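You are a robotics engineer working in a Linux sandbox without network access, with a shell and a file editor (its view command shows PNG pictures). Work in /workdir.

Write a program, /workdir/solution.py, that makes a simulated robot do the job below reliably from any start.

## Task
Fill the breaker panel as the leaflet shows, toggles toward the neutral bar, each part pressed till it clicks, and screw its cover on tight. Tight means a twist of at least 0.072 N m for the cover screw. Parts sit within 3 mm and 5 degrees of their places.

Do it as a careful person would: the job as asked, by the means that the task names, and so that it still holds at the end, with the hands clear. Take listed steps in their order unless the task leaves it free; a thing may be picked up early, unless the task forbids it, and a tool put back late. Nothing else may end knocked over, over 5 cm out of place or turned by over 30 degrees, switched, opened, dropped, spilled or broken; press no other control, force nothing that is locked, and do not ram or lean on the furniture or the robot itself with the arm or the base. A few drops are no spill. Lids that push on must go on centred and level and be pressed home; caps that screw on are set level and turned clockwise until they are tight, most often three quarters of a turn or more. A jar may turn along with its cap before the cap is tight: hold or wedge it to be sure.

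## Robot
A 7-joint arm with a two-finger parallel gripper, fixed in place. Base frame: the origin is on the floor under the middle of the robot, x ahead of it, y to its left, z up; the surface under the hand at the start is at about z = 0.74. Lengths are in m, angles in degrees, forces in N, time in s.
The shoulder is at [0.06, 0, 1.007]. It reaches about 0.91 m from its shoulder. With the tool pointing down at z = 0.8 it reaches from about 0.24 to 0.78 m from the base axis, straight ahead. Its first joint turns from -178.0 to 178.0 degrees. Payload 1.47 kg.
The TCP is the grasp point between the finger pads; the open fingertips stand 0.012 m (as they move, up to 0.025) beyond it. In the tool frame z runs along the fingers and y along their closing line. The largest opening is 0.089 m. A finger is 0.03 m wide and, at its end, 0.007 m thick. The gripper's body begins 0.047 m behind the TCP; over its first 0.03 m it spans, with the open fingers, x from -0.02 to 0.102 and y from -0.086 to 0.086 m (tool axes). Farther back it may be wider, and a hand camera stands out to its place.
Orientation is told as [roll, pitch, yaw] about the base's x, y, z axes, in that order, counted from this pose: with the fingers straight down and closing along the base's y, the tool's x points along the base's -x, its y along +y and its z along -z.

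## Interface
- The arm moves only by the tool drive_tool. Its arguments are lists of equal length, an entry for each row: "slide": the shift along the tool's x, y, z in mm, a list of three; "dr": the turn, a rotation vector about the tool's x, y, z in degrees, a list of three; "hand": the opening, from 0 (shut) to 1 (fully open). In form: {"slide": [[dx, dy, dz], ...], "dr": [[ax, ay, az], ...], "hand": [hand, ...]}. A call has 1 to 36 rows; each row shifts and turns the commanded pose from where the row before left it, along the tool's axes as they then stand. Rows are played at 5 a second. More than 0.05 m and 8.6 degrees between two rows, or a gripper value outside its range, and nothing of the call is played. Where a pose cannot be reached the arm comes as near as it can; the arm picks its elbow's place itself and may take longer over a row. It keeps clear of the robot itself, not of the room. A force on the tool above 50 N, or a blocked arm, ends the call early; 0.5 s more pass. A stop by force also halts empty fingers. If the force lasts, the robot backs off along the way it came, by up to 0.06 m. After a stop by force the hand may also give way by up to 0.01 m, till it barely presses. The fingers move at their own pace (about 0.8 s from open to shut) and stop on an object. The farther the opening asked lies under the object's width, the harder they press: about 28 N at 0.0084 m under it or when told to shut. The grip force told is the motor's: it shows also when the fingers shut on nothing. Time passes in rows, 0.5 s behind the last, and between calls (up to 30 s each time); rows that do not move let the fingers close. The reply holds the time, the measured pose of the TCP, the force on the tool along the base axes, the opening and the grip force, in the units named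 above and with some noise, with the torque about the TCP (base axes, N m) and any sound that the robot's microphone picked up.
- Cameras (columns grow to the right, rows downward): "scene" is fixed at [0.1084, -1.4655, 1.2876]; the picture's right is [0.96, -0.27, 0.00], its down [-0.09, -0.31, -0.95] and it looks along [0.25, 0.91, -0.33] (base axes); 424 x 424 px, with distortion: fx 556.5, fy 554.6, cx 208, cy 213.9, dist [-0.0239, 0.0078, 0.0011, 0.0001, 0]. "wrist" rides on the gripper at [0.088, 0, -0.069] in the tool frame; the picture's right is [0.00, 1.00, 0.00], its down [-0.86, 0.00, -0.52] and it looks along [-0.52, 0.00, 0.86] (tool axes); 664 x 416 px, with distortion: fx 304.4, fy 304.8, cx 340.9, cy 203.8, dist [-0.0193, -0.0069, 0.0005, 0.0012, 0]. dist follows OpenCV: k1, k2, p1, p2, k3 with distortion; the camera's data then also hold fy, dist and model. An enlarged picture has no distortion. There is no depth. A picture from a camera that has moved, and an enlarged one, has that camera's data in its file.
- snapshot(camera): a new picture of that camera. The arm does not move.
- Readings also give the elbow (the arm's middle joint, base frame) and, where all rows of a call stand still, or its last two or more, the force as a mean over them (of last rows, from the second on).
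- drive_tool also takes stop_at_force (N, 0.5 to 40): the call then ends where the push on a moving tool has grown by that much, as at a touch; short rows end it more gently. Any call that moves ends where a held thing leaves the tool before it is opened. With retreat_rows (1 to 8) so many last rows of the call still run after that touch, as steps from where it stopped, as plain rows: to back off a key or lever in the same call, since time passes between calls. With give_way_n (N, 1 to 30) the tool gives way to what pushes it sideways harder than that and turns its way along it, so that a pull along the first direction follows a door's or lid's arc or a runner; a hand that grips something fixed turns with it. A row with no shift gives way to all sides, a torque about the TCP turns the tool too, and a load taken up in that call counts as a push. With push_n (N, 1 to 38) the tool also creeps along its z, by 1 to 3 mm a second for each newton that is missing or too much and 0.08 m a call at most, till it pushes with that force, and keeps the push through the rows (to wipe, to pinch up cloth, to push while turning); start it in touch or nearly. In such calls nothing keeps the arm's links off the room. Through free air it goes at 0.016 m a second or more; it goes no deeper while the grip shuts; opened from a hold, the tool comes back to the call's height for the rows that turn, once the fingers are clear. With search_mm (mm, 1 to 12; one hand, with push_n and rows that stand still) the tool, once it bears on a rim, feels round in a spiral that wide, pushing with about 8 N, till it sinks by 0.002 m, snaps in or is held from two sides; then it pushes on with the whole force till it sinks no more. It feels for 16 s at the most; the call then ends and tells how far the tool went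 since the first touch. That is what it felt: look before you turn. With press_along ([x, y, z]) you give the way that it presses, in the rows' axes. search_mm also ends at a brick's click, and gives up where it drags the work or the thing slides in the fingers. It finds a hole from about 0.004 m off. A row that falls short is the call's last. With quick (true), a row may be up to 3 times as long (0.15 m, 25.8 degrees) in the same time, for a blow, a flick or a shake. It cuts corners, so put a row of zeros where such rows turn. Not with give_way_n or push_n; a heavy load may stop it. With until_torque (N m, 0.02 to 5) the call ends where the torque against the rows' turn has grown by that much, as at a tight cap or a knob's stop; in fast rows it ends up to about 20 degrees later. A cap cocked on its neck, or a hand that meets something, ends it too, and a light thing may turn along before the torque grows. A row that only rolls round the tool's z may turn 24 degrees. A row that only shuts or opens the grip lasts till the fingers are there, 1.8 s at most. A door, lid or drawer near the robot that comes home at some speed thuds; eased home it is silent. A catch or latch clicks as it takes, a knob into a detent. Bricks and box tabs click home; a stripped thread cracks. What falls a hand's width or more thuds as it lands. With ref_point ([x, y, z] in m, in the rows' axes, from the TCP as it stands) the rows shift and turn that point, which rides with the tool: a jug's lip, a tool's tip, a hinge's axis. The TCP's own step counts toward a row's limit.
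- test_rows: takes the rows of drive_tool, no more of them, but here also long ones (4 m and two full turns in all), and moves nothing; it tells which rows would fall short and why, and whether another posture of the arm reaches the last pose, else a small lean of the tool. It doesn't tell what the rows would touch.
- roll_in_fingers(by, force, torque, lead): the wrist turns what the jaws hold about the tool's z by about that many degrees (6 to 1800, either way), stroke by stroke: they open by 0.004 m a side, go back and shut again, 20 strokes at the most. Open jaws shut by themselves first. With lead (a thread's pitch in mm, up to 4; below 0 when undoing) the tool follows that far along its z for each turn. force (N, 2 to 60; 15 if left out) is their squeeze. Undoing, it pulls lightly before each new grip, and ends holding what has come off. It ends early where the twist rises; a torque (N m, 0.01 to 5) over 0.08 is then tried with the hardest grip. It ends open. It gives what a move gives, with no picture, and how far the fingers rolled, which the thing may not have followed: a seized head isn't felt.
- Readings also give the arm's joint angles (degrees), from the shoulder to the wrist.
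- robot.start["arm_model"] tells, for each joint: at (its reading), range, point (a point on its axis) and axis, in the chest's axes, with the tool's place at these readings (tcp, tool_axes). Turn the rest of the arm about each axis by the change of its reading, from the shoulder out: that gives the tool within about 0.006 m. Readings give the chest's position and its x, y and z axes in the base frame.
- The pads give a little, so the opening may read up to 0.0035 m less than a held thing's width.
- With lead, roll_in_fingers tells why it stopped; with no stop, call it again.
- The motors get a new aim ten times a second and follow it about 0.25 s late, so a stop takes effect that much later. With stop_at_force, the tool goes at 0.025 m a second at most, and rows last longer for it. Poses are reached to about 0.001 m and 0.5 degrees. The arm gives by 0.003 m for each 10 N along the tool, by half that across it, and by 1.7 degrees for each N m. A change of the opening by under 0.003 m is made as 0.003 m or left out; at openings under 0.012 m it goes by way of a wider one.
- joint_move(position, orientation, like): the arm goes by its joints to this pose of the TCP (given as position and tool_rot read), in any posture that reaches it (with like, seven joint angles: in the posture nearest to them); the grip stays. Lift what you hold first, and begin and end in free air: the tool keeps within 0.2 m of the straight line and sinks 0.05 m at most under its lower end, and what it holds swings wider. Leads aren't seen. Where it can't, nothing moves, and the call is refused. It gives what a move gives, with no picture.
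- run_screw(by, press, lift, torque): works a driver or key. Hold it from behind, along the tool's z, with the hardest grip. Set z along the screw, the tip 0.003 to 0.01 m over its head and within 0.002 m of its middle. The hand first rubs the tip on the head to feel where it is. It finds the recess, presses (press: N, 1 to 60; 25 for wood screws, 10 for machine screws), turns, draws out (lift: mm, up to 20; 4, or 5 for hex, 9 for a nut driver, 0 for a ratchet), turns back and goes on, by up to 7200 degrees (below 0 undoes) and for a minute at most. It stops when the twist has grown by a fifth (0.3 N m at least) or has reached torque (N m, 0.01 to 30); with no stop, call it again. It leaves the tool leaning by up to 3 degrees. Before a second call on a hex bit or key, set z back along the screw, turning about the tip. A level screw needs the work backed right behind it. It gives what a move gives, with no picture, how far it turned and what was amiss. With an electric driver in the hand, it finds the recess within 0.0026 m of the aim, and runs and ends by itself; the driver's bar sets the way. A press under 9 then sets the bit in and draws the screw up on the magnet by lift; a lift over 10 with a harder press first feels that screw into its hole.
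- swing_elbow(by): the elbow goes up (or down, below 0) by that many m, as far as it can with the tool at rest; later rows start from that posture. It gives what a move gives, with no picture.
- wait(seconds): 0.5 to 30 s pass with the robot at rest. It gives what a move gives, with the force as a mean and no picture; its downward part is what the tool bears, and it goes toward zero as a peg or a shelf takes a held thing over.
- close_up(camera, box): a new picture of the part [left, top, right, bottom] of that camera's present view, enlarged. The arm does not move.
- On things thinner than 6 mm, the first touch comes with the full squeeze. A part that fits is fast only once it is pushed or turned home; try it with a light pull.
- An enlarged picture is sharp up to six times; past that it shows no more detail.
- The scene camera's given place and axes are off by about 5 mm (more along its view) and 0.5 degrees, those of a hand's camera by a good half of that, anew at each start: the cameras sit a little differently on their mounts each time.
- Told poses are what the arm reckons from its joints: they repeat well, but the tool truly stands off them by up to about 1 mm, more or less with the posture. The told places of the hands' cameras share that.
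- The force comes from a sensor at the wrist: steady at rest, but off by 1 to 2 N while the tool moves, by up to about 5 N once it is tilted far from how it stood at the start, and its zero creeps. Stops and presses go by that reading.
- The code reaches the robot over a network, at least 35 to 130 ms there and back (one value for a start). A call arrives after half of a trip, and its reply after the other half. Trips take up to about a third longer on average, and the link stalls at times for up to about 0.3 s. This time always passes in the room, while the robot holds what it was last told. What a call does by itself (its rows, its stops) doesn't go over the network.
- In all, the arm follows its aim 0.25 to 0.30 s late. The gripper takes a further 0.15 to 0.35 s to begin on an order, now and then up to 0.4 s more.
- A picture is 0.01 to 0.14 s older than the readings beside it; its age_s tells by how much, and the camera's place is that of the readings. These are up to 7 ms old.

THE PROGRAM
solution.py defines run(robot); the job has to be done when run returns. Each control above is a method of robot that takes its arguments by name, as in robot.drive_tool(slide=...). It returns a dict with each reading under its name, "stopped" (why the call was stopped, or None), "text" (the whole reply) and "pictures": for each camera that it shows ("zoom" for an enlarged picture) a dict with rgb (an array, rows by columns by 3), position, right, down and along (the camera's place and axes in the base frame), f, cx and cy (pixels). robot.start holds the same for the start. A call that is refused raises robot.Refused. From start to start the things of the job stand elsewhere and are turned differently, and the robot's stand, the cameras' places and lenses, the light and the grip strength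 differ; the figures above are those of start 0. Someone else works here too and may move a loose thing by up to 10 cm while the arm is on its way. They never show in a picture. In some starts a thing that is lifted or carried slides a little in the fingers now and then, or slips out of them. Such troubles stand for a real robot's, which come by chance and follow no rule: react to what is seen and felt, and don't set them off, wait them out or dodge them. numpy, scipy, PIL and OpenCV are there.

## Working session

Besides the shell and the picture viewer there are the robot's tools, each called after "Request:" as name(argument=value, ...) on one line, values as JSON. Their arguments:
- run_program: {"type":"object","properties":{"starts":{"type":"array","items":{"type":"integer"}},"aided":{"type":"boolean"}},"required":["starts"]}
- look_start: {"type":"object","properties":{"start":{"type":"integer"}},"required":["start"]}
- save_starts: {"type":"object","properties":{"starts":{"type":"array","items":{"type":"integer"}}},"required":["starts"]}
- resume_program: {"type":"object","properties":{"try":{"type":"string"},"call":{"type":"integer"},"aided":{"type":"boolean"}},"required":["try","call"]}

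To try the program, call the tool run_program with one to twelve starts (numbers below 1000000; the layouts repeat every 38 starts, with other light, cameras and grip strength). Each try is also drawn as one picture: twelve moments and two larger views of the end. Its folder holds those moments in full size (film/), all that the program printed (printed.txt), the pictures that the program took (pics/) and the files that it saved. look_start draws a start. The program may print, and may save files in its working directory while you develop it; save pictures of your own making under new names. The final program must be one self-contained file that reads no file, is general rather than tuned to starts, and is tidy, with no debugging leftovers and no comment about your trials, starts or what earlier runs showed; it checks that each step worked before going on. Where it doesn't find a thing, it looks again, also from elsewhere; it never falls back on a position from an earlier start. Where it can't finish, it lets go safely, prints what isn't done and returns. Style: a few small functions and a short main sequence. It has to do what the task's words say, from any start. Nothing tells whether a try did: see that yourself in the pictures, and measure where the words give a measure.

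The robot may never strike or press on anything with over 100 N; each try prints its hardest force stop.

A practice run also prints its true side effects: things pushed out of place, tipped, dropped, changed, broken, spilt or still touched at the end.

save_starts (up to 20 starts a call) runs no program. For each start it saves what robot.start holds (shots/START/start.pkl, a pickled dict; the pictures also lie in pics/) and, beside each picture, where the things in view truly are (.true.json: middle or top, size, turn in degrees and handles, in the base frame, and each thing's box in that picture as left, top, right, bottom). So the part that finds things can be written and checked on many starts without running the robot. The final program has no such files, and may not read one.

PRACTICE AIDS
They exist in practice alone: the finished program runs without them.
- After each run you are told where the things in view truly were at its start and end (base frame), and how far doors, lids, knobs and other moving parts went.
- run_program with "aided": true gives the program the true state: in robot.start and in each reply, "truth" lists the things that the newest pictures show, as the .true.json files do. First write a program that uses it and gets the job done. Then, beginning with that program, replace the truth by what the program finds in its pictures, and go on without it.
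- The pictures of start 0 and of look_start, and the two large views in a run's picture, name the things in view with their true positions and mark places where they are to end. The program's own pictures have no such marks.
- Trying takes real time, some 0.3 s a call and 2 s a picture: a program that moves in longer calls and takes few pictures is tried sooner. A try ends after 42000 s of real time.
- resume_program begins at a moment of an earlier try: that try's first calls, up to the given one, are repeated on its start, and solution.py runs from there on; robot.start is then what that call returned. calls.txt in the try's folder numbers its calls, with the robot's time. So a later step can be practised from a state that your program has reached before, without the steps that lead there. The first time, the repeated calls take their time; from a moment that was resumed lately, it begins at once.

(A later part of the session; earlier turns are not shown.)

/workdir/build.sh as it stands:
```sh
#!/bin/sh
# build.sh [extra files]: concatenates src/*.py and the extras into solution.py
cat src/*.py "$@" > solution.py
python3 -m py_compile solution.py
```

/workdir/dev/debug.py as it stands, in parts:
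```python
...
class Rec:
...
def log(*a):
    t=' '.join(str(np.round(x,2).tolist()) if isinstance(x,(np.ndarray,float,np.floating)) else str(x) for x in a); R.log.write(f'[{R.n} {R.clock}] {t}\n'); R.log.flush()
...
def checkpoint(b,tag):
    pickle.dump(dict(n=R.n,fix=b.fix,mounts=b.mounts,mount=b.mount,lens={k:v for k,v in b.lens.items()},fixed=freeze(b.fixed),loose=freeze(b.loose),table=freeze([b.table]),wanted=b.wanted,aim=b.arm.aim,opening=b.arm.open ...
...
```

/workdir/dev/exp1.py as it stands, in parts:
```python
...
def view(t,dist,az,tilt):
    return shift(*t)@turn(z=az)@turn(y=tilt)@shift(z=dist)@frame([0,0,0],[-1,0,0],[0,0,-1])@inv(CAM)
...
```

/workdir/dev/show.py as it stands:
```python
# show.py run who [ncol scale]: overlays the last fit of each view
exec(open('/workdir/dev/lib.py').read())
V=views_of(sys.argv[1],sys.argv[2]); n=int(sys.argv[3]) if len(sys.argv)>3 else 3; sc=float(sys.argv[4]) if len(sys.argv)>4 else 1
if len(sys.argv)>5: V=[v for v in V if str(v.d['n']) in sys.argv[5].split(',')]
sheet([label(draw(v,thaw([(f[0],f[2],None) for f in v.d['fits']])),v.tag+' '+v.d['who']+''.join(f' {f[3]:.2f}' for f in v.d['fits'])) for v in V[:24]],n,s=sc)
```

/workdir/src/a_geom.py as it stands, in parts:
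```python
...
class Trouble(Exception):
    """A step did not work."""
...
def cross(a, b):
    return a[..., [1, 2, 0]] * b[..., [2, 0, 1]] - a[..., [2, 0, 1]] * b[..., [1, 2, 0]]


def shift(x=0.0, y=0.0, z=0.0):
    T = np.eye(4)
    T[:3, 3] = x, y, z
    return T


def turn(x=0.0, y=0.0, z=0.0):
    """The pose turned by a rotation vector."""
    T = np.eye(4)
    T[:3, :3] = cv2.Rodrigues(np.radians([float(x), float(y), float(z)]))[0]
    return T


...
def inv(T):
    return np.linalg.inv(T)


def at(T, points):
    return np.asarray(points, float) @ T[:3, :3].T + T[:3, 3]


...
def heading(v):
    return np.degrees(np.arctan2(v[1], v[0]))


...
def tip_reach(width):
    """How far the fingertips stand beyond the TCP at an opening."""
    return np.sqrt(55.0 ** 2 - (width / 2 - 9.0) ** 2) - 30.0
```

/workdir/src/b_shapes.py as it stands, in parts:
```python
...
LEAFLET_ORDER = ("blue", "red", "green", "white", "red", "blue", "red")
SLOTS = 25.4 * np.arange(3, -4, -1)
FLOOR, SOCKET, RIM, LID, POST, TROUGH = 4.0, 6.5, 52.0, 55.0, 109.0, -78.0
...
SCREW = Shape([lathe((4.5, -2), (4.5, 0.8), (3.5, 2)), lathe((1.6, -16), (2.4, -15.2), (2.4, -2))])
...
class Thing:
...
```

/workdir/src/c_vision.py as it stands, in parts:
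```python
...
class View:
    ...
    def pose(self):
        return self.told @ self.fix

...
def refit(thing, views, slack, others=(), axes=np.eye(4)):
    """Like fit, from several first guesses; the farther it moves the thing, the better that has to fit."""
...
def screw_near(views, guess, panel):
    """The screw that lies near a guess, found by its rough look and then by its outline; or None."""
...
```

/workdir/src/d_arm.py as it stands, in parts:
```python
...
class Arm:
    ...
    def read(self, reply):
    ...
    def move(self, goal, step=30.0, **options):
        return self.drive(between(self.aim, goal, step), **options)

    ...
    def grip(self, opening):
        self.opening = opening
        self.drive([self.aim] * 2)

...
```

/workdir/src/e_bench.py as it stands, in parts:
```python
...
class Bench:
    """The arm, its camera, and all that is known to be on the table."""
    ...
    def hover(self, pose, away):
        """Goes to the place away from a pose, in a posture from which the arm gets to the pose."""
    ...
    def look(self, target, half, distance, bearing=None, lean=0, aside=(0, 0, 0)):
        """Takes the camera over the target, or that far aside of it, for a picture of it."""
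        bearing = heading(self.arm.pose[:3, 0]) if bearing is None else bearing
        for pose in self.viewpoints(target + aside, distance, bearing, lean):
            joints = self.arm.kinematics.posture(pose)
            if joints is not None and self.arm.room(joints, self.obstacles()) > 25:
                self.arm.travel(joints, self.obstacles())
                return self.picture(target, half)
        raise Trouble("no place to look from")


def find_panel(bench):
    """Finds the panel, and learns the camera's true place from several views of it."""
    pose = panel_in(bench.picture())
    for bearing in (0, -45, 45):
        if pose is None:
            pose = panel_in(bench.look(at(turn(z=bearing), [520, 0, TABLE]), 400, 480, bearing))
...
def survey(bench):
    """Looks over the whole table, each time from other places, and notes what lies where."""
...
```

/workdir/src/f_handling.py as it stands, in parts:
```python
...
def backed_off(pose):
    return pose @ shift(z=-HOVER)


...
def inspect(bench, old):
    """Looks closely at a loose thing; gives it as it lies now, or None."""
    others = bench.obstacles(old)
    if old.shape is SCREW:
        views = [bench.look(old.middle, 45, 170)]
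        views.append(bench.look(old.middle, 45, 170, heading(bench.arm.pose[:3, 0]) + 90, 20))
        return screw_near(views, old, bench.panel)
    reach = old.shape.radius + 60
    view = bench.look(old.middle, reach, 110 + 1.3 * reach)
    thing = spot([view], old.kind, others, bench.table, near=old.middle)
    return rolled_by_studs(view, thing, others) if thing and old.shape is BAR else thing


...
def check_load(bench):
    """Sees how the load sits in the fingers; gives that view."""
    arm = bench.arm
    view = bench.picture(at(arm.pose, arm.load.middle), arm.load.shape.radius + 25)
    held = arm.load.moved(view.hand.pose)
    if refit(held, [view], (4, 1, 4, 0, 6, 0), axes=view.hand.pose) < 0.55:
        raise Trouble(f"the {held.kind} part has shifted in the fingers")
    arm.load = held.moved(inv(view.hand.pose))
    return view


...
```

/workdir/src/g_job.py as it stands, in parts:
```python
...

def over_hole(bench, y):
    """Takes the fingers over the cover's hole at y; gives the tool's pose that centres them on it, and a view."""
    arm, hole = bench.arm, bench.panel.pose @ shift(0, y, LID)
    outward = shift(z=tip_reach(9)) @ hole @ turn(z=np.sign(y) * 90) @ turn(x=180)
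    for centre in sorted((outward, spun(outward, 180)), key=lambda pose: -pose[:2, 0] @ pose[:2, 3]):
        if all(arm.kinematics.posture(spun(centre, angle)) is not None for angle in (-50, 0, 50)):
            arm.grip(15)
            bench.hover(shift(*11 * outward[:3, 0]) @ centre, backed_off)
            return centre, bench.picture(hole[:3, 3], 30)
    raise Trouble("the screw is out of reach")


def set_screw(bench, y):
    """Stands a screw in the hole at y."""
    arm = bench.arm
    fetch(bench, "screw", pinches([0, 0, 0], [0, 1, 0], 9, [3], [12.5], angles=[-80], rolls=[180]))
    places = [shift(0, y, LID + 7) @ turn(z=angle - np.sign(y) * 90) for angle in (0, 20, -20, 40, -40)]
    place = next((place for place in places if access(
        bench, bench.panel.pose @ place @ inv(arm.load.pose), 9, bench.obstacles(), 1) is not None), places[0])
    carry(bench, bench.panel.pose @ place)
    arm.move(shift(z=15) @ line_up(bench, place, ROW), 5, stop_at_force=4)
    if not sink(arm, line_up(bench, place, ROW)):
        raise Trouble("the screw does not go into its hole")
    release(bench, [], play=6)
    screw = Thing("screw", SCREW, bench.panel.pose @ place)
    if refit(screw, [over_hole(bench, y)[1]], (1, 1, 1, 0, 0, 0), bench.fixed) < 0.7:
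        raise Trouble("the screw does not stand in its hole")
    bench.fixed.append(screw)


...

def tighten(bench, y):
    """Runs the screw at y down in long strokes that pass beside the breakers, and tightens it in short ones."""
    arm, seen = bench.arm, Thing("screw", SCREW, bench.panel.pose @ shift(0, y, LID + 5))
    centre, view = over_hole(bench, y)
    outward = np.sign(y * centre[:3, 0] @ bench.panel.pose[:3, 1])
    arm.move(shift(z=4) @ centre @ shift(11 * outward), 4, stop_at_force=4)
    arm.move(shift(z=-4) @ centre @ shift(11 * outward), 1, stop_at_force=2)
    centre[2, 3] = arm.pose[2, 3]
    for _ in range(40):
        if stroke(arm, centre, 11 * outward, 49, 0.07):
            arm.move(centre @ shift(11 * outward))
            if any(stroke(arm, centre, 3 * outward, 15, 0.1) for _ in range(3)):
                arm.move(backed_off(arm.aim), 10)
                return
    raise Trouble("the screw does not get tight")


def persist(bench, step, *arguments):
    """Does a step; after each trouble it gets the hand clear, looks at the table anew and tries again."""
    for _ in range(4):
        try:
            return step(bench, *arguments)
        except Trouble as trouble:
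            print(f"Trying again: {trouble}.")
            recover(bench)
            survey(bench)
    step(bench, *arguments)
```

```bash
cd /workdir && grep -h -E "fit (check_load|line_up|set_screw|take) (screw|panel)" runs/030_start{17,2,13}/log.txt | cut -c1-100 | tail -60
```

```text
[252 489.1] fit set_screw screw q 0.71 [0.9, -0.7, -0.8, 0.0, 0.0, 0.0]
[57 111.2] fit line_up panel q 1.0 [-0.1, 0.3, 0.0, 0.0, 0.0, 0.0]
[59 114.5] fit line_up panel q 0.97 [0.1, -0.2, 0.0, 0.0, 0.0, -0.0]
[94 182.0] fit line_up panel q 1.0 [0.3, -0.1, 0.0, 0.0, 0.0, -0.0]
[96 185.8] fit line_up panel q 0.85 [-0.1, -0.0, 0.0, 0.0, 0.0, -0.1]
[116 220.6] fit line_up panel q 0.46 [0.2, 0.1, 0.0, 0.0, 0.0, 0.3]
[118 223.6] fit line_up panel q 0.51 [-0.0, 0.3, 0.0, 0.0, 0.0, 0.3]
[129 249.8] fit take screw q 0.96 [-0.1, -0.4, 0.0, 0.0, 0.0, 0.7]
[135 266.1] fit check_load screw q 1.0 [1.0, 0.1, -2.3, 0.0, 0.9, -0.0]
[135 266.1] fit line_up panel q 0.33 [-0.2, -0.3, 0.0, 0.0, 0.0, 0.0]
[137 269.7] fit check_load screw q 1.0 [4.3, -0.2, -4.3, -0.0, 5.8, 0.0]
[137 269.7] fit line_up panel q 0.66 [-0.2, -0.5, 0.0, 0.0, 0.0, -0.0]
[226 390.4] fit take screw q 0.98 [0.1, -0.0, 0.0, 0.0, -0.0, -0.6]
[232 406.6] fit check_load screw q 1.0 [0.8, 0.2, -1.7, 0.0, 0.9, 0.0]
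[232 406.6] fit line_up panel q 0.34 [-0.5, -0.3, 0.0, 0.0, 0.0, -0.0]
[234 410.4] fit check_load screw q 1.0 [3.6, 0.0, -3.6, -0.0, 6.1, -0.0]
[234 410.4] fit line_up panel q 0.61 [0.0, 0.2, 0.0, 0.0, 0.0, 0.1]
[320 530.2] fit take screw q 0.93 [-0.5, -0.2, 0.0, 0.0, -0.0, -4.1]
[332 549.9] fit check_load screw q 1.0 [0.9, 0.2, -1.4, -0.0, 0.7, -0.0]
[332 549.9] fit line_up panel q 0.32 [-0.4, -0.9, 0.0, 0.0, 0.0, -0.0]
[334 553.6] fit check_load screw q 1.0 [-6.1, 0.3, 5.0, -0.0, -1.5, 0.0]
[334 553.6] fit line_up panel q 0.62 [0.1, -0.4, 0.0, 0.0, 0.0, 0.0]
[351 582.0] fit set_screw screw q 0.77 [-0.8, 0.2, -0.2, 0.0, 0.0, -0.0]
[358 598.5] fit take screw q 0.96 [-0.6, -0.3, 0.0, -0.0, -0.0, -1.2]
[364 611.2] fit check_load screw q 1.0 [-0.5, -0.3, -0.1, 0.0, -0.2, -0.0]
[364 611.2] fit line_up panel q 0.63 [-0.0, -0.1, 0.0, 0.0, 0.0, -0.0]
[366 613.5] fit check_load screw q 1.0 [-0.5, -0.1, 0.6, -0.0, 0.4, 0.0]
[366 613.5] fit line_up panel q 0.86 [0.1, 0.1, 0.0, 0.0, 0.0, -0.0]
[380 635.9] fit set_screw screw q 0.95 [-0.2, 0.5, 0.1, 0.0, 0.0, 0.0]
[51 106.0] fit line_up panel q 1.0 [0.1, -0.1, 0.0, 0.0, 0.0, -0.0]
[53 109.3] fit line_up panel q 0.99 [-0.3, 0.2, 0.0, 0.0, 0.0, 0.0]
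[58 113.9] fit line_up panel q 0.92 [-0.0, -0.0, 0.0, 0.0, 0.0, 0.0]
[63 118.5] fit line_up panel q 0.97 [0.2, 0.1, 0.0, 0.0, 0.0, 0.0]
[95 183.4] fit line_up panel q 1.0 [0.1, -0.2, 0.0, 0.0, 0.0, -0.0]
[97 187.0] fit line_up panel q 1.0 [-0.5, 0.4, 0.0, 0.0, 0.0, 0.0]
[136 260.7] fit line_up panel q 1.0 [0.6, -0.4, 0.0, 0.0, 0.0, -0.0]
[138 264.2] fit line_up panel q 0.88 [-0.3, 0.2, 0.0, 0.0, 0.0, -0.0]
[162 300.9] fit line_up panel q 0.37 [-0.2, 0.1, 0.0, 0.0, 0.0, 0.1]
[164 304.1] fit line_up panel q 0.4 [-0.5, 0.1, 0.0, 0.0, 0.0, 0.1]
[175 327.0] fit take screw q 0.95 [0.2, 0.0, 0.0, -0.0, 0.0, 0.3]
[182 343.6] fit check_load screw q 1.0 [5.2, 0.1, -2.3, -0.0, 7.2, -0.0]
[182 343.6] fit line_up panel q 0.58 [-1.0, 0.1, 0.0, 0.0, 0.0, 0.0]
[184 347.2] fit check_load screw q 1.0 [1.6, 0.0, -1.4, -0.0, -0.1, -0.0]
[184 347.2] fit line_up panel q 0.85 [0.2, -0.4, 0.0, 0.0, 0.0, 0.1]
[229 411.3] fit take screw q 0.96 [-0.1, -0.1, 0.0, 0.0, -0.0, 1.6]
[236 427.7] fit check_load screw q 1.0 [-0.6, 0.6, -0.5, -0.0, 0.3, 0.0]
[236 427.7] fit line_up panel q 0.53 [-1.3, -0.4, 0.0, 0.0, 0.0, 0.0]
[238 431.4] fit check_load screw q 1.0 [-0.1, 0.1, 0.1, -0.0, -0.6, 0.0]
[238 431.4] fit line_up panel q 0.86 [0.3, -0.5, 0.0, 0.0, 0.0, 0.0]
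[321 550.8] fit take screw q 0.97 [0.1, -0.3, 0.0, -0.0, -0.0, 0.6]
[328 567.7] fit check_load screw q 1.0 [3.9, -0.2, -4.5, -0.0, 1.2, 0.0]
[328 567.7] fit line_up panel q 0.58 [0.7, 0.7, 0.0, 0.0, 0.0, -0.1]
[330 571.7] fit check_load screw q 1.0 [-0.8, 0.1, -0.1, 0.0, 5.0, -0.0]
[330 571.7] fit line_up panel q 0.95 [-0.2, 0.1, 0.0, 0.0, 0.0, 0.0]
[413 688.0] fit take screw q 0.97 [0.2, 0.1, 0.0, 0.0, 0.0, -0.1]
[420 704.3] fit check_load screw q 1.0 [2.9, -0.3, -3.7, 0.0, 1.1, -0.0]
[420 704.3] fit line_up panel q 0.54 [-0.1, -0.1, 0.0, 0.0, 0.0, 0.5]
[422 707.9] fit check_load screw q 1.0 [0.8, 0.1, -0.6, 0.0, 0.6, -0.0]
[422 707.9] fit line_up panel q 0.77 [-0.1, -0.4, 0.0, 0.0, 0.0, 0.0]
[505 817.3] fit take screw q 0.96 [-0.0, -0.3, 0.0, 0.0, -0.0, 3.0]
```

```bash
cd /workdir && grep -h "fit check_load" runs/02[4-9]*/log.txt runs/030*/log.txt | grep -v screw | python3 -c "
import sys,re,numpy as np
for l in sys.stdin:
    v=np.array(eval(l[l.rindex('['):]))
    if np.linalg.norm(v[:3])>2 or abs(v[4])>3: print(l.split()[4],l.split()[6],v[[0,1,2,4]].tolist(),end='; ')
"; python3 dev/show.py 030_start1 "" 2 0.8 128,130,139,122; cp /tmp/a.png /tmp/b.png; python3 dev/show.py 030_start18 "" 2 0.8 126,132,134,151
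```

```text
white 0.87 [1.7, -0.4, -1.1, 1.2]; bar 0.84 [-1.1, -0.4, 2.1, -1.5]; blue 0.81 [0.1, 0.2, 5.5, 0.7]; green 0.82 [2.8, -0.0, 3.8, -3.5]; white 0.81 [1.3, 0.3, -1.5, 0.2]; bar 0.84 [1.5, -0.4, 2.2, -1.7]; red 0.82 [0.2, -0.2, 8.4, 0.9]; bar 0.83 [-0.7, -0.2, 1.9, -5.0]; red 0.83 [1.5, 0.2, 4.1, -3.2]; bar 0.81 [0.3, 0.0, 3.7, 4.7]; bar 0.9 [-0.9, -0.2, 2.5, 0.3]; bar 0.95 [3.1, -0.2, -2.2, 2.8]; bar 0.86 [-2.2, -0.4, 1.9, -6.2]; blue 0.94 [0.6, -0.5, 3.2, 0.8]; red 0.96 [0.9, -0.5, 6.2, 0.8]; green 0.97 [0.4, -0.4, 5.3, 0.7]; blue 0.83 [2.6, 0.4, 3.4, -3.4]; blue 0.95 [0.9, 0.0, 7.2, 0.9]; red 0.84 [1.8, -0.0, 2.7, -2.3]; 
```

View /tmp/b.png

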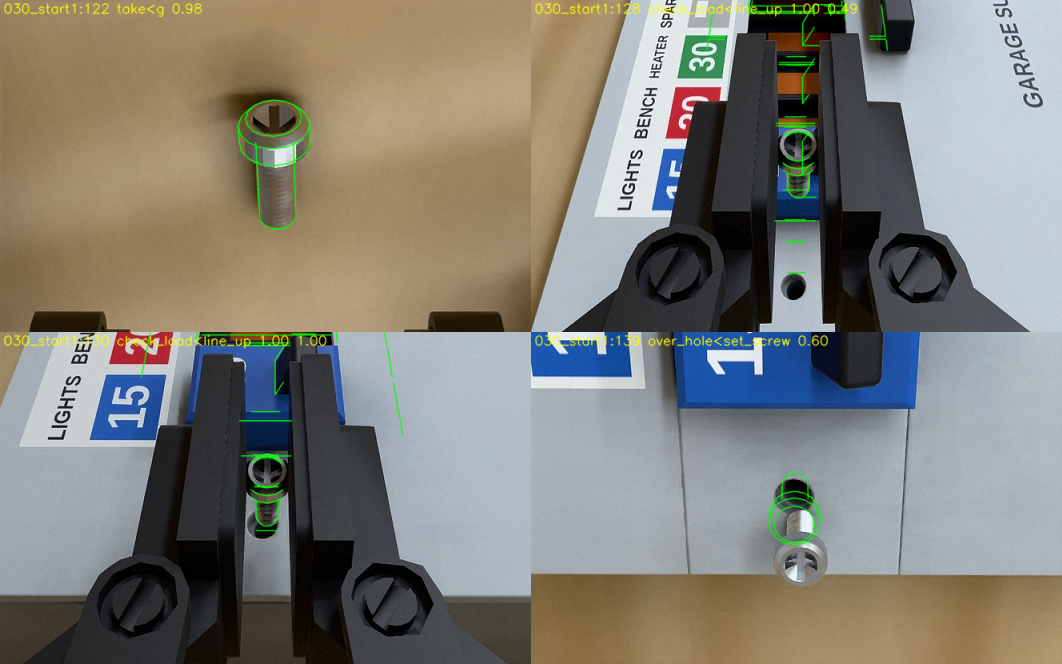

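```bash
cd /workdir && for s in 17 2; do echo == $s; grep -E "fit set_screw|fit check_load screw" runs/030_start$s/log.txt | tail -6| cut -c1-90; grep -A14 "CHECKPOINT set" runs/030_start$s/log.txt | sed -E 's/stop_at_force/saf/; s/: the force on the tool.*//' | cut -c1-170; grep -c "stroke" runs/030_start$s/log.txt;  grep -B8 -m1 "tighten TROUBLE" runs/030_start$s/log.txt | sed -E 's/stop_at_force/saf/; s/: the force on the tool.*//' | cut -c1-200; done; python3 dev/show.py "030_start[12]*" over_hole 5 0.4
```

```text
== 17
[176 352.3] fit check_load screw q 1.0 [-0.8, -0.1, 0.7, 0.0, 0.0, 0.0]
[184 368.5] fit set_screw screw q 0.99 [0.6, -0.4, 1.0, 0.0, 0.0, -0.0]
[197 395.4] fit check_load screw q 0.92 [1.0, -1.1, -3.9, 0.0, -3.0, -0.0]
[215 427.8] fit check_load screw q 0.99 [-4.0, -0.1, 1.4, 0.0, 0.1, -0.0]
[217 430.6] fit check_load screw q 0.99 [-2.0, 0.3, 1.6, -0.0, -0.5, 0.0]
[252 489.1] fit set_screw screw q 0.71 [0.9, -0.7, -0.8, 0.0, 0.0, 0.0]
[252 489.1] CHECKPOINT set
  253 490.4 drive2  [534.6, -199.5, 894.1] [-0.1, 0.1, 90.1] F[-0.33, 0.0, -0.33] M[0.0, -0.05, 0.0] w14.8 
  254 494.4 joint0  [535.0, 40.7, 893.9] [0.1, 0.0, -90.1] F[0.1, 0.1, -0.6] M[-0.01, 0.02, -0.02] w14.8 
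  256 498.9 drive18 {'saf': 4} [535.4, 40.6, 823.3] [0.1, 0.0, -90.2] F[0.1, 0.3, -0.4] M[-0.03, 0.02, -0.01] w14.8 
  257 500.8 drive9 {'saf': 2} [535.3, 40.6, 820.0] [0.1, 0.0, -90.2] F[0.0, 0.5, 0.0] M[-0.06, 0.03, -0.02] w14.8 ['stopped in row 6
  258 502.9 drive7  [526.6, 37.1, 819.8] [0.2, -0.1, -41.1] F[0.1, -0.3, -0.8] M[0.04, 0.03, -0.02] w14.8 
  259 504.6 drive2  [526.5, 37.1, 819.8] [0.2, -0.1, -41.2] F[0.12, -0.15, -0.83] M[0.04, 0.03, -0.02] w9.2 
  260 507.8 drive13 {'until_torque': 0.07} [543.1, 36.9, 819.7] [-0.1, -0.1, -139.2] F[0.1, 0.2, -0.6] M[-0.03, 0.02, -0.02] w9.2 
  261 509.1 drive2  [543.0, 36.7, 819.8] [-0.1, -0.1, -139.1] F[0.04, 0.13, -0.5] M[-0.02, 0.03, -0.02] w14.4 
  262 511.3 drive7  [534.6, 40.7, 819.9] [0.0, -0.1, -89.8] F[0.2, 0.2, -0.3] M[-0.04, 0.04, -0.02] w14.4 
[262 511.3] stroke 11.0 0.07 False
  263 513.3 drive7  [527.1, 37.3, 819.8] [-0.1, 0.3, -41.0] F[0.3, 0.2, -0.5] M[-0.03, 0.06, -0.02] w14.4 
  264 514.8 drive2  [527.2, 37.3, 820.1] [0.1, -0.2, -41.1] F[0.07, 0.2, -0.03] M[-0.02, 0.01, -0.02] w3.6 
[264 514.8] tighten TROUBLE the fingers missed the screw's head
  265 516.4 drive2  [526.8, 37.3, 819.9] [-0.1, 0.3, -41.1] F[0.39, 0.23, -0.44] M[-0.05, 0.08, -0.02] w16.0 
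1
  258 502.9 drive7  [526.6, 37.1, 819.8] [0.2, -0.1, -41.1] F[0.1, -0.3, -0.8] M[0.04, 0.03, -0.02] w14.8 
  259 504.6 drive2  [526.5, 37.1, 819.8] [0.2, -0.1, -41.2] F[0.12, -0.15, -0.83] M[0.04, 0.03, -0.02] w9.2 
  260 507.8 drive13 {'until_torque': 0.07} [543.1, 36.9, 819.7] [-0.1, -0.1, -139.2] F[0.1, 0.2, -0.6] M[-0.03, 0.02, -0.02] w9.2 
  261 509.1 drive2  [543.0, 36.7, 819.8] [-0.1, -0.1, -139.1] F[0.04, 0.13, -0.5] M[-0.02, 0.03, -0.02] w14.4 
  262 511.3 drive7  [534.6, 40.7, 819.9] [0.0, -0.1, -89.8] F[0.2, 0.2, -0.3] M[-0.04, 0.04, -0.02] w14.4 
[262 511.3] stroke 11.0 0.07 False
  263 513.3 drive7  [527.1, 37.3, 819.8] [-0.1, 0.3, -41.0] F[0.3, 0.2, -0.5] M[-0.03, 0.06, -0.02] w14.4 
  264 514.8 drive2  [527.2, 37.3, 820.1] [0.1, -0.2, -41.1] F[0.07, 0.2, -0.03] M[-0.02, 0.01, -0.02] w3.6 
[264 514.8] tighten TROUBLE the fingers missed the screw's head
== 2
[332 549.9] fit check_load screw q 1.0 [0.9, 0.2, -1.4, -0.0, 0.7, -0.0]
[334 553.6] fit check_load screw q 1.0 [-6.1, 0.3, 5.0, -0.0, -1.5, 0.0]
[351 582.0] fit set_screw screw q 0.77 [-0.8, 0.2, -0.2, 0.0, 0.0, -0.0]
[364 611.2] fit check_load screw q 1.0 [-0.5, -0.3, -0.1, 0.0, -0.2, -0.0]
[366 613.5] fit check_load screw q 1.0 [-0.5, -0.1, 0.6, -0.0, 0.4, 0.0]
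[380 635.9] fit set_screw screw q 0.95 [-0.2, 0.5, 0.1, 0.0, 0.0, 0.0]
[380 635.9] CHECKPOINT set
  381 637.0 drive2  [520.5, -238.0, 894.8] [-0.2, -0.1, -134.6] F[-0.05, 0.43, 0.15] M[-0.09, 0.0, -0.02] w14.9 
  382 638.7 joint0  [689.2, -66.4, 894.1] [0.0, -0.1, -134.7] F[-0.1, 0.6, -0.1] M[-0.1, -0.01, -0.03] w14.9 
  384 642.7 drive18 {'saf': 4} [689.2, -67.0, 835.5] [-0.1, -0.1, -134.7] F[-0.4, 0.4, -0.4] M[-0.06, -0.04, -0.03] w14.9 ['stopped in row 17
  385 647.1 drive20 {'saf': 2} [689.7, -67.2, 820.3] [0.0, 0.0, -134.7] F[0.1, 0.3, 0.7] M[-0.06, 0.08, -0.01] w14.9 ['stopped in row 19
  386 649.1 drive7  [680.6, -63.6, 820.5] [0.1, -0.2, -85.8] F[0.3, -0.4, 0.0] M[0.05, 0.05, -0.03] w14.9 
  387 650.5 drive2  [680.8, -64.2, 819.6] [0.1, -0.2, -85.8] F[0.3, 0.18, 0.25] M[-0.02, 0.02, -0.02] w0.0 
[387 650.5] tighten TROUBLE the fingers missed the screw's head
  388 651.9 drive2  [680.0, -64.3, 820.2] [0.1, -0.2, -85.8] F[0.28, 0.36, 0.45] M[-0.07, 0.04, -0.02] w12.1 
  389 654.1 drive8  [680.5, -64.0, 895.4] [0.1, -0.2, -85.8] F[0.5, 0.6, -0.1] M[-0.11, 0.08, -0.03] w12.1 
  390 655.5 drive2  [680.5, -64.0, 895.4] [0.1, -0.2, -85.8] F[0.46, 0.49, -0.07] M[-0.08, 0.06, -0.03] w0.0 
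  391 659.2 joint0  [711.3, 205.6, 1076.8] [-0.2, 18.1, 155.0] F[0.1, 0.5, -0.3] M[-0.08, 0.01, -0.05] w0.0 
  393 660.5 joint0  [829.2, 23.2, 1057.5] [-5.6, 28.5, 152.9] F[-0.2, -0.1, -0.2] M[0.0, -0.03, -0.02] w0.0 
  395 662.1 joint0  [639.1, -230.7, 1077.0] [-0.4, 18.4, 135.0] F[0.0, 0.1, -0.1] M[-0.04, 0.02, -0.03] w0.0 
  397 663.9 joint0  [455.0, -46.5, 1076.2] [-0.2, 18.3, 135.0] F[0.4, 0.7, -0.1] M[-0.12, 0.07, -0.06] w0.0 
0
[380 635.9] fit set_screw screw q 0.95 [-0.2, 0.5, 0.1, 0.0, 0.0, 0.0]
[380 635.9] CHECKPOINT set
  381 637.0 drive2  [520.5, -238.0, 894.8] [-0.2, -0.1, -134.6] F[-0.05, 0.43, 0.15] M[-0.09, 0.0, -0.02] w14.9 
  382 638.7 joint0  [689.2, -66.4, 894.1] [0.0, -0.1, -134.7] F[-0.1, 0.6, -0.1] M[-0.1, -0.01, -0.03] w14.9 
  384 642.7 drive18 {'saf': 4} [689.2, -67.0, 835.5] [-0.1, -0.1, -134.7] F[-0.4, 0.4, -0.4] M[-0.06, -0.04, -0.03] w14.9 ['stopped in row 17
  385 647.1 drive20 {'saf': 2} [689.7, -67.2, 820.3] [0.0, 0.0, -134.7] F[0.1, 0.3, 0.7] M[-0.06, 0.08, -0.01] w14.9 ['stopped in row 19
  386 649.1 drive7  [680.6, -63.6, 820.5] [0.1, -0.2, -85.8] F[0.3, -0.4, 0.0] M[0.05, 0.05, -0.03] w14.9 
  387 650.5 drive2  [680.8, -64.2, 819.6] [0.1, -0.2, -85.8] F[0.3, 0.18, 0.25] M[-0.02, 0.02, -0.02] w0.0 
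[387 650.5] tighten TROUBLE the fingers missed the screw's head
```

View /tmp/a.png

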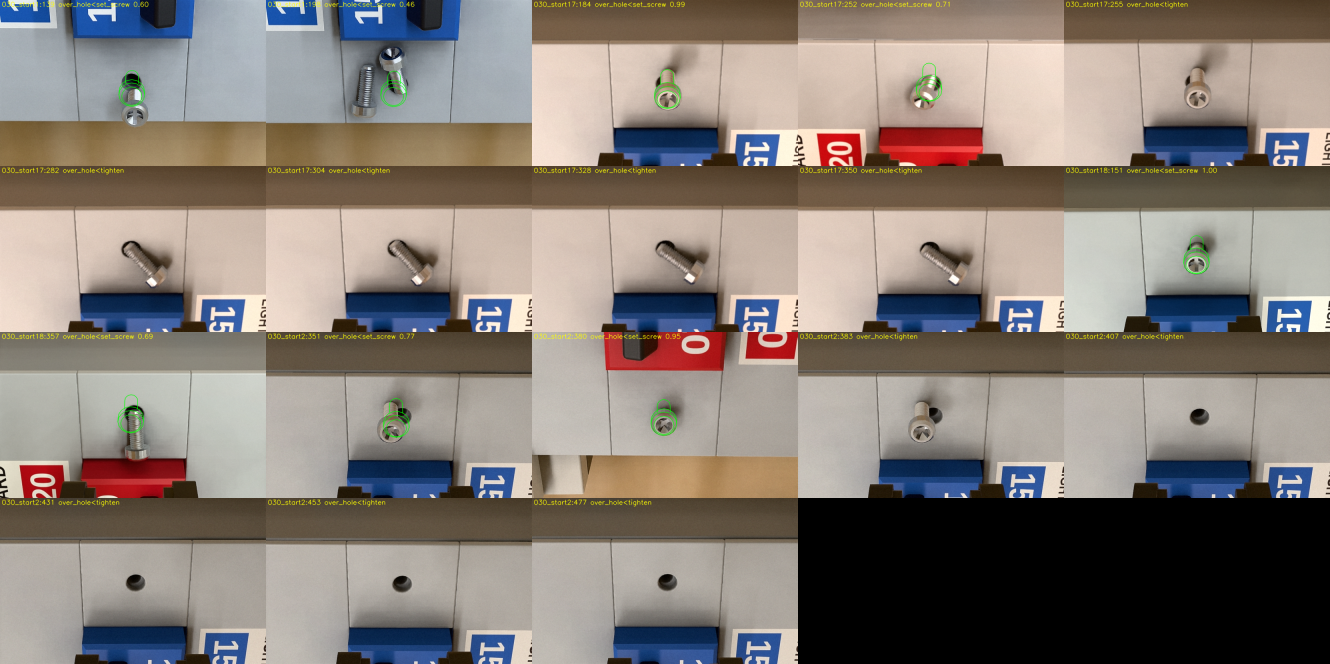

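```bash
cd /workdir && python3 - <<'E'
p='src/f_handling.py'; s=open(p).read()
s=s.replace('''    if refit(held, [view], (4, 1, 4, 0, 6, 0), axes=view.hand.pose) < 0.55:''','''    slack = (0, 0.3, 2.1, 0, 2, 0) if held.shape is SCREW else (4, 1, 4, 0, 6, 0)
    if refit(held, [view], slack, axes=view.hand.pose) < 0.55:''')
s=s.replace('''        views = [bench.look(old.middle, 45, 170)]
        views.append(bench.look(old.middle, 45, 170, heading(bench.arm.pose[:3, 0]) + 90, 20))
        return screw_near(views, old, bench.panel)''','''        return screw_near(bench.look_twice(old.middle, 45, 170), old, bench.panel)''')
open(p,'w').write(s)
p='src/e_bench.py'; s=open(p).read()
s=s.replace('''        raise Trouble("no place to look from")
''','''        raise Trouble("no place to look from")

    def look_twice(self, target, half, distance, lean=20):
        """Two pictures of the target from different sides."""
        outward = heading(target - self.arm.kinematics.points[0])
        side = np.copysign(50, np.cross(turn(z=outward)[:3, 0], self.arm.pose[:3, 0])[2])
        return [self.look(target, half, distance, outward + angle, lean) for angle in (side, -side)]
''')
open(p,'w').write(s)
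p='src/g_job.py'; s=open(p).read()
a=s.index('def over_hole'); b=s.index('def set_screw')
s=s[:a]+'''def head_height(bench, y):
    """How far the head of the screw in the hole at y stands off the cover; None if no screw stands there."""
    screw = Thing("screw", SCREW, bench.panel.pose @ shift(0, y, LID + 4.5))
    views = bench.look_twice(screw.pose[:3, 3], 25, 150, 30)
    if refit(screw, views, (1, 1, 2.5, 0, 0, 0), bench.fixed) < 0.8:
        return None
    x, off, z = at(inv(bench.panel.pose), screw.pose[:3, 3]) - [0, y, LID + 2]
    return z if np.hypot(x, off) < 2.5 and z < 8 else None


'''+s[b:]
s=s.replace('''    screw = Thing("screw", SCREW, bench.panel.pose @ place)
    if refit(screw, [over_hole(bench, y)[1]], (1, 1, 1, 0, 0, 0), bench.fixed) < 0.7:
        raise Trouble("the screw does not stand in its hole")
    bench.fixed.append(screw)
''','''    if head_height(bench, y) is None:
        raise Trouble("the screw does not stand in its hole")
''')
a=s.index('def tighten'); b=s.index('def persist')
s=s[:a]+'''def straddle(bench, y):
    """Sets the fingertips on the cover round the screw at y; gives the pose that centres them, and x's outward sign."""
    arm, hole = bench.arm, bench.panel.pose @ shift(0, y, LID + tip_reach(9))
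    side = np.sign(hole[:2, 1] @ hole[:2, 3])
    centre, outward = hole @ turn(z=90 * side) @ turn(x=180), side * np.sign(y)
    beside = centre @ shift(11 * outward)
    arm.grip(15)
    bench.hover(beside, backed_off)
    if arm.move(shift(z=4) @ beside, 4, stop_at_force=4):
        raise Trouble("something is in the way to the screw")
    arm.move(shift(z=-4) @ beside, 1, stop_at_force=2)
    centre[2, 3] = arm.pose[2, 3]
    return centre, outward


def tighten(bench, y):
    """Runs the screw at y down in long strokes that pass beside the breakers, and tightens it in short ones."""
    arm = bench.arm
    if head_height(bench, y) is None:
        set_screw(bench, y)
    centre, outward = straddle(bench, y)
    for _ in range(40):
        if stroke(arm, centre, 11 * outward, 49, 0.07):
            arm.move(centre @ shift(11 * outward))
            if any(stroke(arm, centre, 3 * outward, 15, 0.1) for _ in range(3)):
                break
    else:
        raise Trouble("the screw does not get tight")
    arm.move(backed_off(arm.aim), 10)
    if (head_height(bench, y) or 0) > 2.5:
        raise Trouble("the screw's head does not lie on the cover")


'''+s[b:]
open(p,'w').write(s)
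E
cat > dev/m4.py <<'E'
_stroke=stroke
def stroke(arm,centre,aside,swing,torque):
    r=_stroke(arm,centre,aside,swing,torque); log('stroke',aside,torque,bool(r)); return r
_hh=head_height
def head_height(b,y):
    r=_hh(b,y); log('HEAD',r); return r
_tighten=tighten
def tighten(b,y):
    _tighten(b,y); arm=b.arm
    centre,outward=straddle(b,y)
    try:
        for t in (.09,.1,.11,.12,.13,.14): stroke(arm,centre,3*outward,15,t)
    except Trouble as e: log('cap',e); arm.grip(15)
    arm.move(backed_off(arm.aim),10)
def run(robot):
    global R; R=robot=Rec(robot)
    b=Bench(robot); find_panel(b); survey(b); checkpoint(b,'survey')
    try:
        for k,y in list(zip(LEAFLET_ORDER,SLOTS))[::6]: persist(b,fit_breaker,k,y)
        persist(b,fit_cover); checkpoint(b,'cover')
        for y in (POST,-POST): set_screw(b,y)
        checkpoint(b,'set')
        for y in (POST,-POST): tighten(b,y)
    except Trouble as e: print(e); log('END',e)
E
./build.sh dev/debug.py dev/m4.py
```

```text
(no output)
```

Request:
run_program(starts=[18,1,2,5])

```text
start 18: the program ran to its end; ended at 967 s after 533 calls; force stops 0; side effects: none; picture: runs/031_start18/film.png
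truly, at the start (base frame, m): panel cover middle [0.392, 0.247, 0.75], turned -101.0 degrees; fifteen amp breaker middle [0.607, -0.169, 0.752], turned -50.0 degrees; twenty amp breaker middle [0.294, -0.029, 0.752], turned 86.0 degrees; thirty amp breaker middle [0.298, -0.168, 0.752], turned 61.0 degrees; blank filler middle [0.288, -0.562, 0.752], turned 28.0 degrees; twenty amp breaker middle [0.611, -0.551, 0.752], turned -25.0 degrees; fifteen amp breaker middle [0.296, -0.439, 0.752], turned -5.0 degrees; twenty amp breaker middle [0.333, -0.299, 0.752], turned 101.0 degrees; neutral bar middle [0.594, 0.1, 0.746], turned 36.0 degrees; cover screw middle [0.339, -0.372, 0.743], turned -176.0 degrees; cover screw middle [0.395, -0.245, 0.743], turned 157.0 degrees; cross screwdriver middle [0.539, -0.351, 0.755], turned -67.0 degrees; breaker panel leaflet middle [0.781, -0.09, 0.873], turned -91.0 degrees
truly, at the end (base frame, m): panel cover middle [0.46, -0.08, 0.802], turned -90.0 degrees; fifteen amp breaker middle [0.607, -0.169, 0.752], turned -50.0 degrees; twenty amp breaker middle [0.485, -0.156, 0.782], turned -90.0 degrees; thirty amp breaker middle [0.298, -0.168, 0.752], turned 61.0 degrees; blank filler middle [0.288, -0.562, 0.752], turned 28.0 degrees; twenty amp breaker middle [0.611, -0.551, 0.752], turned -25.0 degrees; fifteen amp breaker middle [0.485, -0.004, 0.782], turned -90.0 degrees; twenty amp breaker middle [0.333, -0.299, 0.752], turned 101.0 degrees; neutral bar middle [0.594, 0.1, 0.746], turned 36.0 degrees; cover screw middle [0.485, 0.029, 0.79], turned 69.0 degrees; cover screw middle [0.485, -0.189, 0.79], turned -83.0 degrees; cross screwdriver middle [0.539, -0.351, 0.755], turned -67.0 degrees; breaker panel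 leaflet middle [0.781, -0.09, 0.873], turned -91.0 degrees

start 1: the program ran to its end; ended at 263 s after 143 calls; force stops 0; side effects: none; picture: runs/031_start1/film.png
truly, at the start (base frame, m): panel cover middle [0.2, 0.489, 0.75], turned -12.0 degrees; fifteen amp breaker middle [0.86, 0.024, 0.752], turned -24.0 degrees; twenty amp breaker middle [0.673, 0.122, 0.752], turned 129.0 degrees; thirty amp breaker middle [0.554, 0.055, 0.752], turned 17.0 degrees; blank filler middle [0.759, -0.076, 0.752], turned 90.0 degrees; twenty amp breaker middle [0.732, -0.13, 0.752], turned -110.0 degrees; fifteen amp breaker middle [0.422, 0.141, 0.752], turned 152.0 degrees; twenty amp breaker middle [0.742, 0.303, 0.752], turned 89.0 degrees; neutral bar middle [0.4, 0.666, 0.746], turned -92.0 degrees; cover screw middle [0.571, 0.145, 0.744], turned -149.0 degrees; cover screw middle [0.677, 0.087, 0.744], turned 24.0 degrees; cross screwdriver middle [0.756, 0.166, 0.755], turned -44.0 degrees
truly, at the end (base frame, m): panel cover middle [0.488, 0.303, 0.802], turned -45.0 degrees; fifteen amp breaker middle [0.86, 0.024, 0.752], turned -24.0 degrees; twenty amp breaker middle [0.56, 0.268, 0.782], turned -45.0 degrees; thirty amp breaker middle [0.554, 0.055, 0.752], turned 17.0 degrees; blank filler middle [0.759, -0.076, 0.752], turned 90.0 degrees; twenty amp breaker middle [0.732, -0.13, 0.752], turned -110.0 degrees; fifteen amp breaker middle [0.452, 0.376, 0.782], turned -45.0 degrees; twenty amp breaker middle [0.742, 0.303, 0.752], turned 89.0 degrees; neutral bar middle [0.4, 0.666, 0.746], turned -92.0 degrees; cover screw middle [0.429, 0.399, 0.795], turned 136.0 degrees; cover screw middle [0.676, 0.086, 0.743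], turned -60.0 degrees; breaker panel leaflet middle [0.737, 0.54, 0.873], turned -45.0 degrees; cross screwdriver middle [0.756, 0.166, 0.755], turned -44.0 degrees
no screw part is in sight

start 2: the program ran to its end; ended at 1114 s after 632 calls; force stops 0; side effects: none; picture: runs/031_start2/film.png
truly, at the start (base frame, m): panel cover middle [0.745, 0.141, 0.75], turned -50.0 degrees; fifteen amp breaker middle [0.365, -0.279, 0.752], turned 67.0 degrees; twenty amp breaker middle [0.666, -0.282, 0.752], turned 42.0 degrees; thirty amp breaker middle [0.241, -0.302, 0.752], turned -50.0 degrees; blank filler middle [0.458, -0.201, 0.77], turned 46.0 degrees; twenty amp breaker middle [0.169, -0.393, 0.752], turned -6.0 degrees; fifteen amp breaker middle [0.287, -0.185, 0.752], turned 10.0 degrees; twenty amp breaker middle [0.386, -0.098, 0.752], turned 84.0 degrees; neutral bar middle [0.825, -0.078, 0.746], turned -63.0 degrees; cover screw middle [0.333, -0.362, 0.743], turned -30.0 degrees; cover screw middle [0.461, -0.372, 0.744], turned -117.0 degrees
truly, at the end (base frame, m): panel cover middle [0.587, -0.134, 0.802], turned -135.0 degrees; fifteen amp breaker middle [0.365, -0.279, 0.752], turned 67.0 degrees; twenty amp breaker middle [0.666, -0.282, 0.752], turned 42.0 degrees; thirty amp breaker middle [0.241, -0.302, 0.752], turned -50.0 degrees; blank filler middle [0.458, -0.201, 0.77], turned 46.0 degrees; twenty amp breaker middle [0.169, -0.393, 0.752], turned -6.0 degrees; fifteen amp breaker middle [0.658, -0.098, 0.782], turned -135.0 degrees; twenty amp breaker middle [0.551, -0.206, 0.782], turned -135.0 degrees; neutral bar middle [0.825, -0.078, 0.746], turned -63.0 degrees; cover screw middle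 [0.528, -0.229, 0.79], turned -127.0 degrees; cross screwdriver middle [0.49, -0.441, 0.755], turned -120.0 degrees; breaker panel leaflet middle [0.86, -0.326, 0.873], turned -136.0 degrees
Trying again: the cover part has slipped out.

start 5: the program ran to its end; ended at 287 s after 148 calls; force stops 0; side effects: panel screw1 is still touched; picture: runs/031_start5/film.png
truly, at the start (base frame, m): panel cover middle [0.162, 0.515, 0.75], turned -29.0 degrees; fifteen amp breaker middle [0.549, 0.451, 0.752], turned 97.0 degrees; twenty amp breaker middle [0.393, 0.112, 0.752], turned 62.0 degrees; thirty amp breaker middle [0.686, -0.014, 0.752], turned -44.0 degrees; blank filler middle [0.806, 0.069, 0.752], turned -48.0 degrees; twenty amp breaker middle [0.603, -0.074, 0.752], turned 117.0 degrees; fifteen amp breaker middle [0.552, 0.091, 0.752], turned 100.0 degrees; twenty amp breaker middle [0.305, 0.185, 0.752], turned -175.0 degrees; neutral bar middle [0.326, 0.645, 0.746], turned -75.0 degrees; cover screw middle [0.469, 0.17, 0.743], turned 135.0 degrees; cover screw middle [0.633, 0.229, 0.744], turned 144.0 degrees
truly, at the end (base frame, m): panel cover middle [0.416, 0.375, 0.802], turned -45.0 degrees; fifteen amp breaker middle [0.549, 0.451, 0.752], turned 97.0 degrees; twenty amp breaker middle [0.393, 0.112, 0.752], turned 62.0 degrees; thirty amp breaker middle [0.686, -0.014, 0.752], turned -44.0 degrees; blank filler middle [0.806, 0.069, 0.752], turned -48.0 degrees; twenty amp breaker middle [0.603, -0.074, 0.752], turned 117.0 degrees; fifteen amp breaker middle [0.381, 0.446, 0.782], turned -45.0 degrees; twenty amp breaker middle [0.489, 0.339, 0.782], turned -45.0 degrees; neutral bar middle [0.326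, 0.645, 0.746], turned -75.0 degrees; cover screw middle [0.362, 0.457, 0.859], turned 140.0 degrees; breaker panel leaflet middle [0.618, 0.643, 0.873], turned -46.0 degrees; cross screwdriver middle [0.681, 0.259, 0.755], turned -47.0 degrees
the arm did not get there: None
```

```bash
cd /workdir; for s in 18 2; do echo == $s; grep -E "HEAD|stroke|cap|fit (head|check_load screw)" runs/031_start$s/log.txt | sed -E 's/^\[[^]]*\] //' | uniq -c | cut -c1-80; done; grep -E "until_torque': 0.(1|09)" runs/031_start18/log.txt | head -9 | cut -c1-190;  tail -7 runs/031_start5/log.txt | cut -c1-200; tail -6 runs/031_start1/log.txt | cut -c1-200; grep -h survey runs/031_start1/log.txt
```

```text
== 18
      1 fit check_load screw q 1.0 [0.0, -0.1, -1.5, -0.0, 0.6, -0.0]
      1 fit check_load screw q 0.99 [0.0, 0.1, 0.2, -0.0, 0.9, -0.0]
      1 fit head_height screw q 0.97 [0.5, -0.4, 2.6, 0.0, 0.0, 0.0]
      1 HEAD 5.14
      1 fit check_load screw q 1.0 [0.0, 0.1, -0.6, 0.0, 1.1, -0.0]
      1 fit check_load screw q 0.99 [0.0, 0.4, 0.0, -0.0, -0.7, -0.0]
      1 fit head_height screw q 1.0 [-0.6, 0.3, 1.4, 0.0, 0.0, 0.0]
      1 HEAD 3.94
      1 fit head_height screw q 0.99 [-0.4, 0.1, 2.3, 0.0, 0.0, 0.0]
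      1 HEAD 4.84
     13 stroke 11.0 0.07 False
      1 stroke 11.0 0.07 True
      3 stroke 3.0 0.1 False
      7 stroke 11.0 0.07 False
      1 stroke 11.0 0.07 True
      3 stroke 3.0 0.1 False
      1 stroke 11.0 0.07 True
      1 stroke 3.0 0.1 True
      1 fit head_height screw q 0.94 [-0.0, 0.2, -1.7, 0.0, 0.0, 0.0]
      1 HEAD 0.85
      1 stroke 3.0 0.09 True
      1 stroke 3.0 0.1 False
      1 stroke 3.0 0.11 False
      1 stroke 3.0 0.12 False
      1 stroke 3.0 0.13 False
      1 stroke 3.0 0.14 False
      1 fit head_height screw q 0.98 [-0.7, 0.5, 1.4, 0.0, 0.0, 0.0]
      1 HEAD 3.87
     22 stroke 11.0 0.07 False
      1 stroke 11.0 0.07 True
      1 stroke 3.0 0.1 True
      1 fit head_height screw q 0.98 [-0.5, 0.3, -2.8, 0.0, 0.0, 0.0]
      1 HEAD -0.27
      1 stroke 3.0 0.09 True
      1 stroke 3.0 0.1 False
      1 stroke 3.0 0.11 False
      1 stroke 3.0 0.12 False
      1 stroke 3.0 0.13 False
      1 stroke 3.0 0.14 False
== 2
      1 fit check_load screw q 1.0 [0.0, 0.3, -2.1, 0.0, 4.2, -0.0]
      1 fit check_load screw q 0.96 [-0.0, 0.5, -0.4, -0.0, -0.1, 0.0]
      1 fit head_height screw q 0.98 [0.2, -0.6, 2.3, 0.0, 0.0, -0.0]
      1 HEAD 4.8
      1 fit check_load screw q 0.99 [-0.0, 0.2, -1.0, 0.0, 0.6, 0.0]
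      1 fit check_load screw q 1.0 [0.0, 0.1, -0.1, 0.0, -0.1, -0.0]
      1 fit head_height screw q 0.98 [0.4, 0.2, 2.3, 0.0, 0.0, 0.0]
      1 HEAD 4.79
      1 fit head_height screw q 0.98 [0.1, 0.5, 2.7, 0.0, 0.0, 0.0]
      1 HEAD 5.15
      6 stroke 11.0 0.07 False
      1 stroke 11.0 0.07 True
      3 stroke 3.0 0.1 False
      1 stroke 11.0 0.07 True
      3 stroke 3.0 0.1 False
     12 stroke 11.0 0.07 False
      1 stroke 11.0 0.07 True
      1 stroke 3.0 0.1 True
      1 fit head_height screw q 0.97 [-0.2, 0.3, -2.5, 0.0, 0.0, 0.0]
      1 HEAD -0.05
      1 stroke 3.0 0.09 False
      1 stroke 3.0 0.1 True
      1 stroke 3.0 0.11 True
      1 stroke 3.0 0.12 True
      1 stroke 3.0 0.13 False
      1 stroke 3.0 0.14 False
      1 fit head_height screw q 0.98 [-0.1, 0.1, 1.7, 0.0, 0.0, 0.0]
      1 HEAD 4.18
      4 stroke -11.0 0.07 False
      1 stroke -11.0 0.07 True
      3 stroke -3.0 0.1 False
      2 stroke -11.0 0.07 False
      1 stroke -11.0 0.07 True
      3 stroke -3.0 0.1 False
      4 stroke -11.0 0.07 False
      1 stroke -11.0 0.07 True
      3 stroke -3.0 0.1 False
      7 stroke -11.0 0.07 False
      1 stroke -11.0 0.07 True
      1 stroke -3.0 0.1 True
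      1 fit head_height screw q 0.97 [0.4, 0.1, -2.1, 0.0, 0.0, 0.0]
      1 HEAD 0.38
      1 stroke -3.0 0.09 True
      1 stroke -3.0 0.1 True
      1 stroke -3.0 0.11 False
      1 stroke -3.0 0.12 False
      1 stroke -3.0 0.13 False
      1 stroke -3.0 0.14 False
  251 474.1 drive4 {'until_torque': 0.1} [485.7, 32.0, 820.0] [0.0, 0.0, -105.2] F[-1.4, 0.2, -0.2] M[-0.03, -0.08, -0.02] w8.9 
  256 480.4 drive4 {'until_torque': 0.1} [485.7, 31.5, 820.0] [-0.3, 0.1, -105.2] F[-3.7, -1.1, 1.3] M[-0.08, 0.01, 0.0] w8.9 
  261 486.6 drive4 {'until_torque': 0.1} [485.6, 31.8, 819.8] [-0.2, 0.2, -105.3] F[-2.2, -0.9, 0.6] M[-0.03, -0.02, -0.02] w8.9 
  306 575.3 drive4 {'until_torque': 0.1} [485.4, 31.7, 820.1] [-0.3, -0.1, -105.1] F[-2.7, -1.2, 0.5] M[-0.13, -0.02, -0.04] w8.9 
  311 582.2 drive4 {'until_torque': 0.1} [485.6, 32.0, 820.0] [-0.3, -0.1, -105.1] F[-2.9, -1.4, 0.4] M[-0.03, -0.08, -0.01] w8.9 
  316 588.7 drive4 {'until_torque': 0.1} [485.5, 31.9, 819.8] [-0.2, 0.2, -105.1] F[-1.0, -0.3, 0.2] M[0.01, -0.07, -0.03] w8.9 
  326 602.4 drive4 {'until_torque': 0.1} [484.7, 31.6, 819.7] [-0.2, 0.0, -89.8] F[-0.9, -0.1, -0.3] M[0.01, -0.04, -0.05] w8.9 ['stopped in row 3: the torque grew by the amount asked; the c
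  339 624.5 drive4 {'until_torque': 0.09} [484.6, 31.9, 819.9] [-0.5, 0.0, -88.3] F[-1.2, 0.0, 0.0] M[0.01, -0.06, -0.05] w8.9 ['stopped in row 3: the torque grew by the amount asked; the co
  343 630.6 drive4 {'until_torque': 0.1} [485.5, 31.9, 819.7] [-0.1, -0.3, -105.1] F[-4.0, 0.1, 1.0] M[-0.08, 0.06, 0.03] w8.9 
   test_rows row 6, 7, 8, row 6: joint 7 at its end 
   test_rows row 14, 15,  row 14: joint 7 at its end 
   test_rows row 13, 14,  row 13: joint 7 at its end 
  147 282.6 drive36  [550.5, 159.6, 866.0] [-0.8, 77.4, 161.6] F[-0.2, 0.7, 0.0] M[-0.03, 0.0, -0.09] w8.8 
  148 287.1 drive14  [345.4, 464.2, 881.8] [-0.7, 80.2, 154.4] F[-0.1, 0.9, -0.5] M[-0.06, -0.05, -0.11] w8.8 ['out of reach, approached as far as the arm can: row 14 (row 14: joint ']
[148 287.1] set_screw TROUBLE the arm did not get there: None
[148 287.1] END the arm did not get there: None
  142 262.9 joint0  [430.6, 375.1, 879.0] [0.0, -11.7, -82.5] F[0.1, -0.7, 0.0] M[0.11, 0.06, -0.03] w14.8 
[143 262.9] fit head_height screw q 0.97 [0.5, -0.1, 2.3, 0.0, 0.0, -0.0]
[143 262.9] HEAD 4.82
[143 262.9] locate TROUBLE no screw part is in sight
[143 262.9] set_screw TROUBLE no screw part is in sight
[143 262.9] END no screw part is in sight
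[28 37.4] survey [('cover', 199, 489), ('blue', 861, 24), ('red', 672, 122), ('green', 554, 55), ('white', 758, -76), ('red', 741, 303), ('blue', 421, 141), ('red', 731, -130), ('bar', 398, 667), ('clutter', 764, 37), ('clutter', 757, 169), ('screw', 573, 148)] cpu 8.66
[28 37.4] CHECKPOINT survey
```

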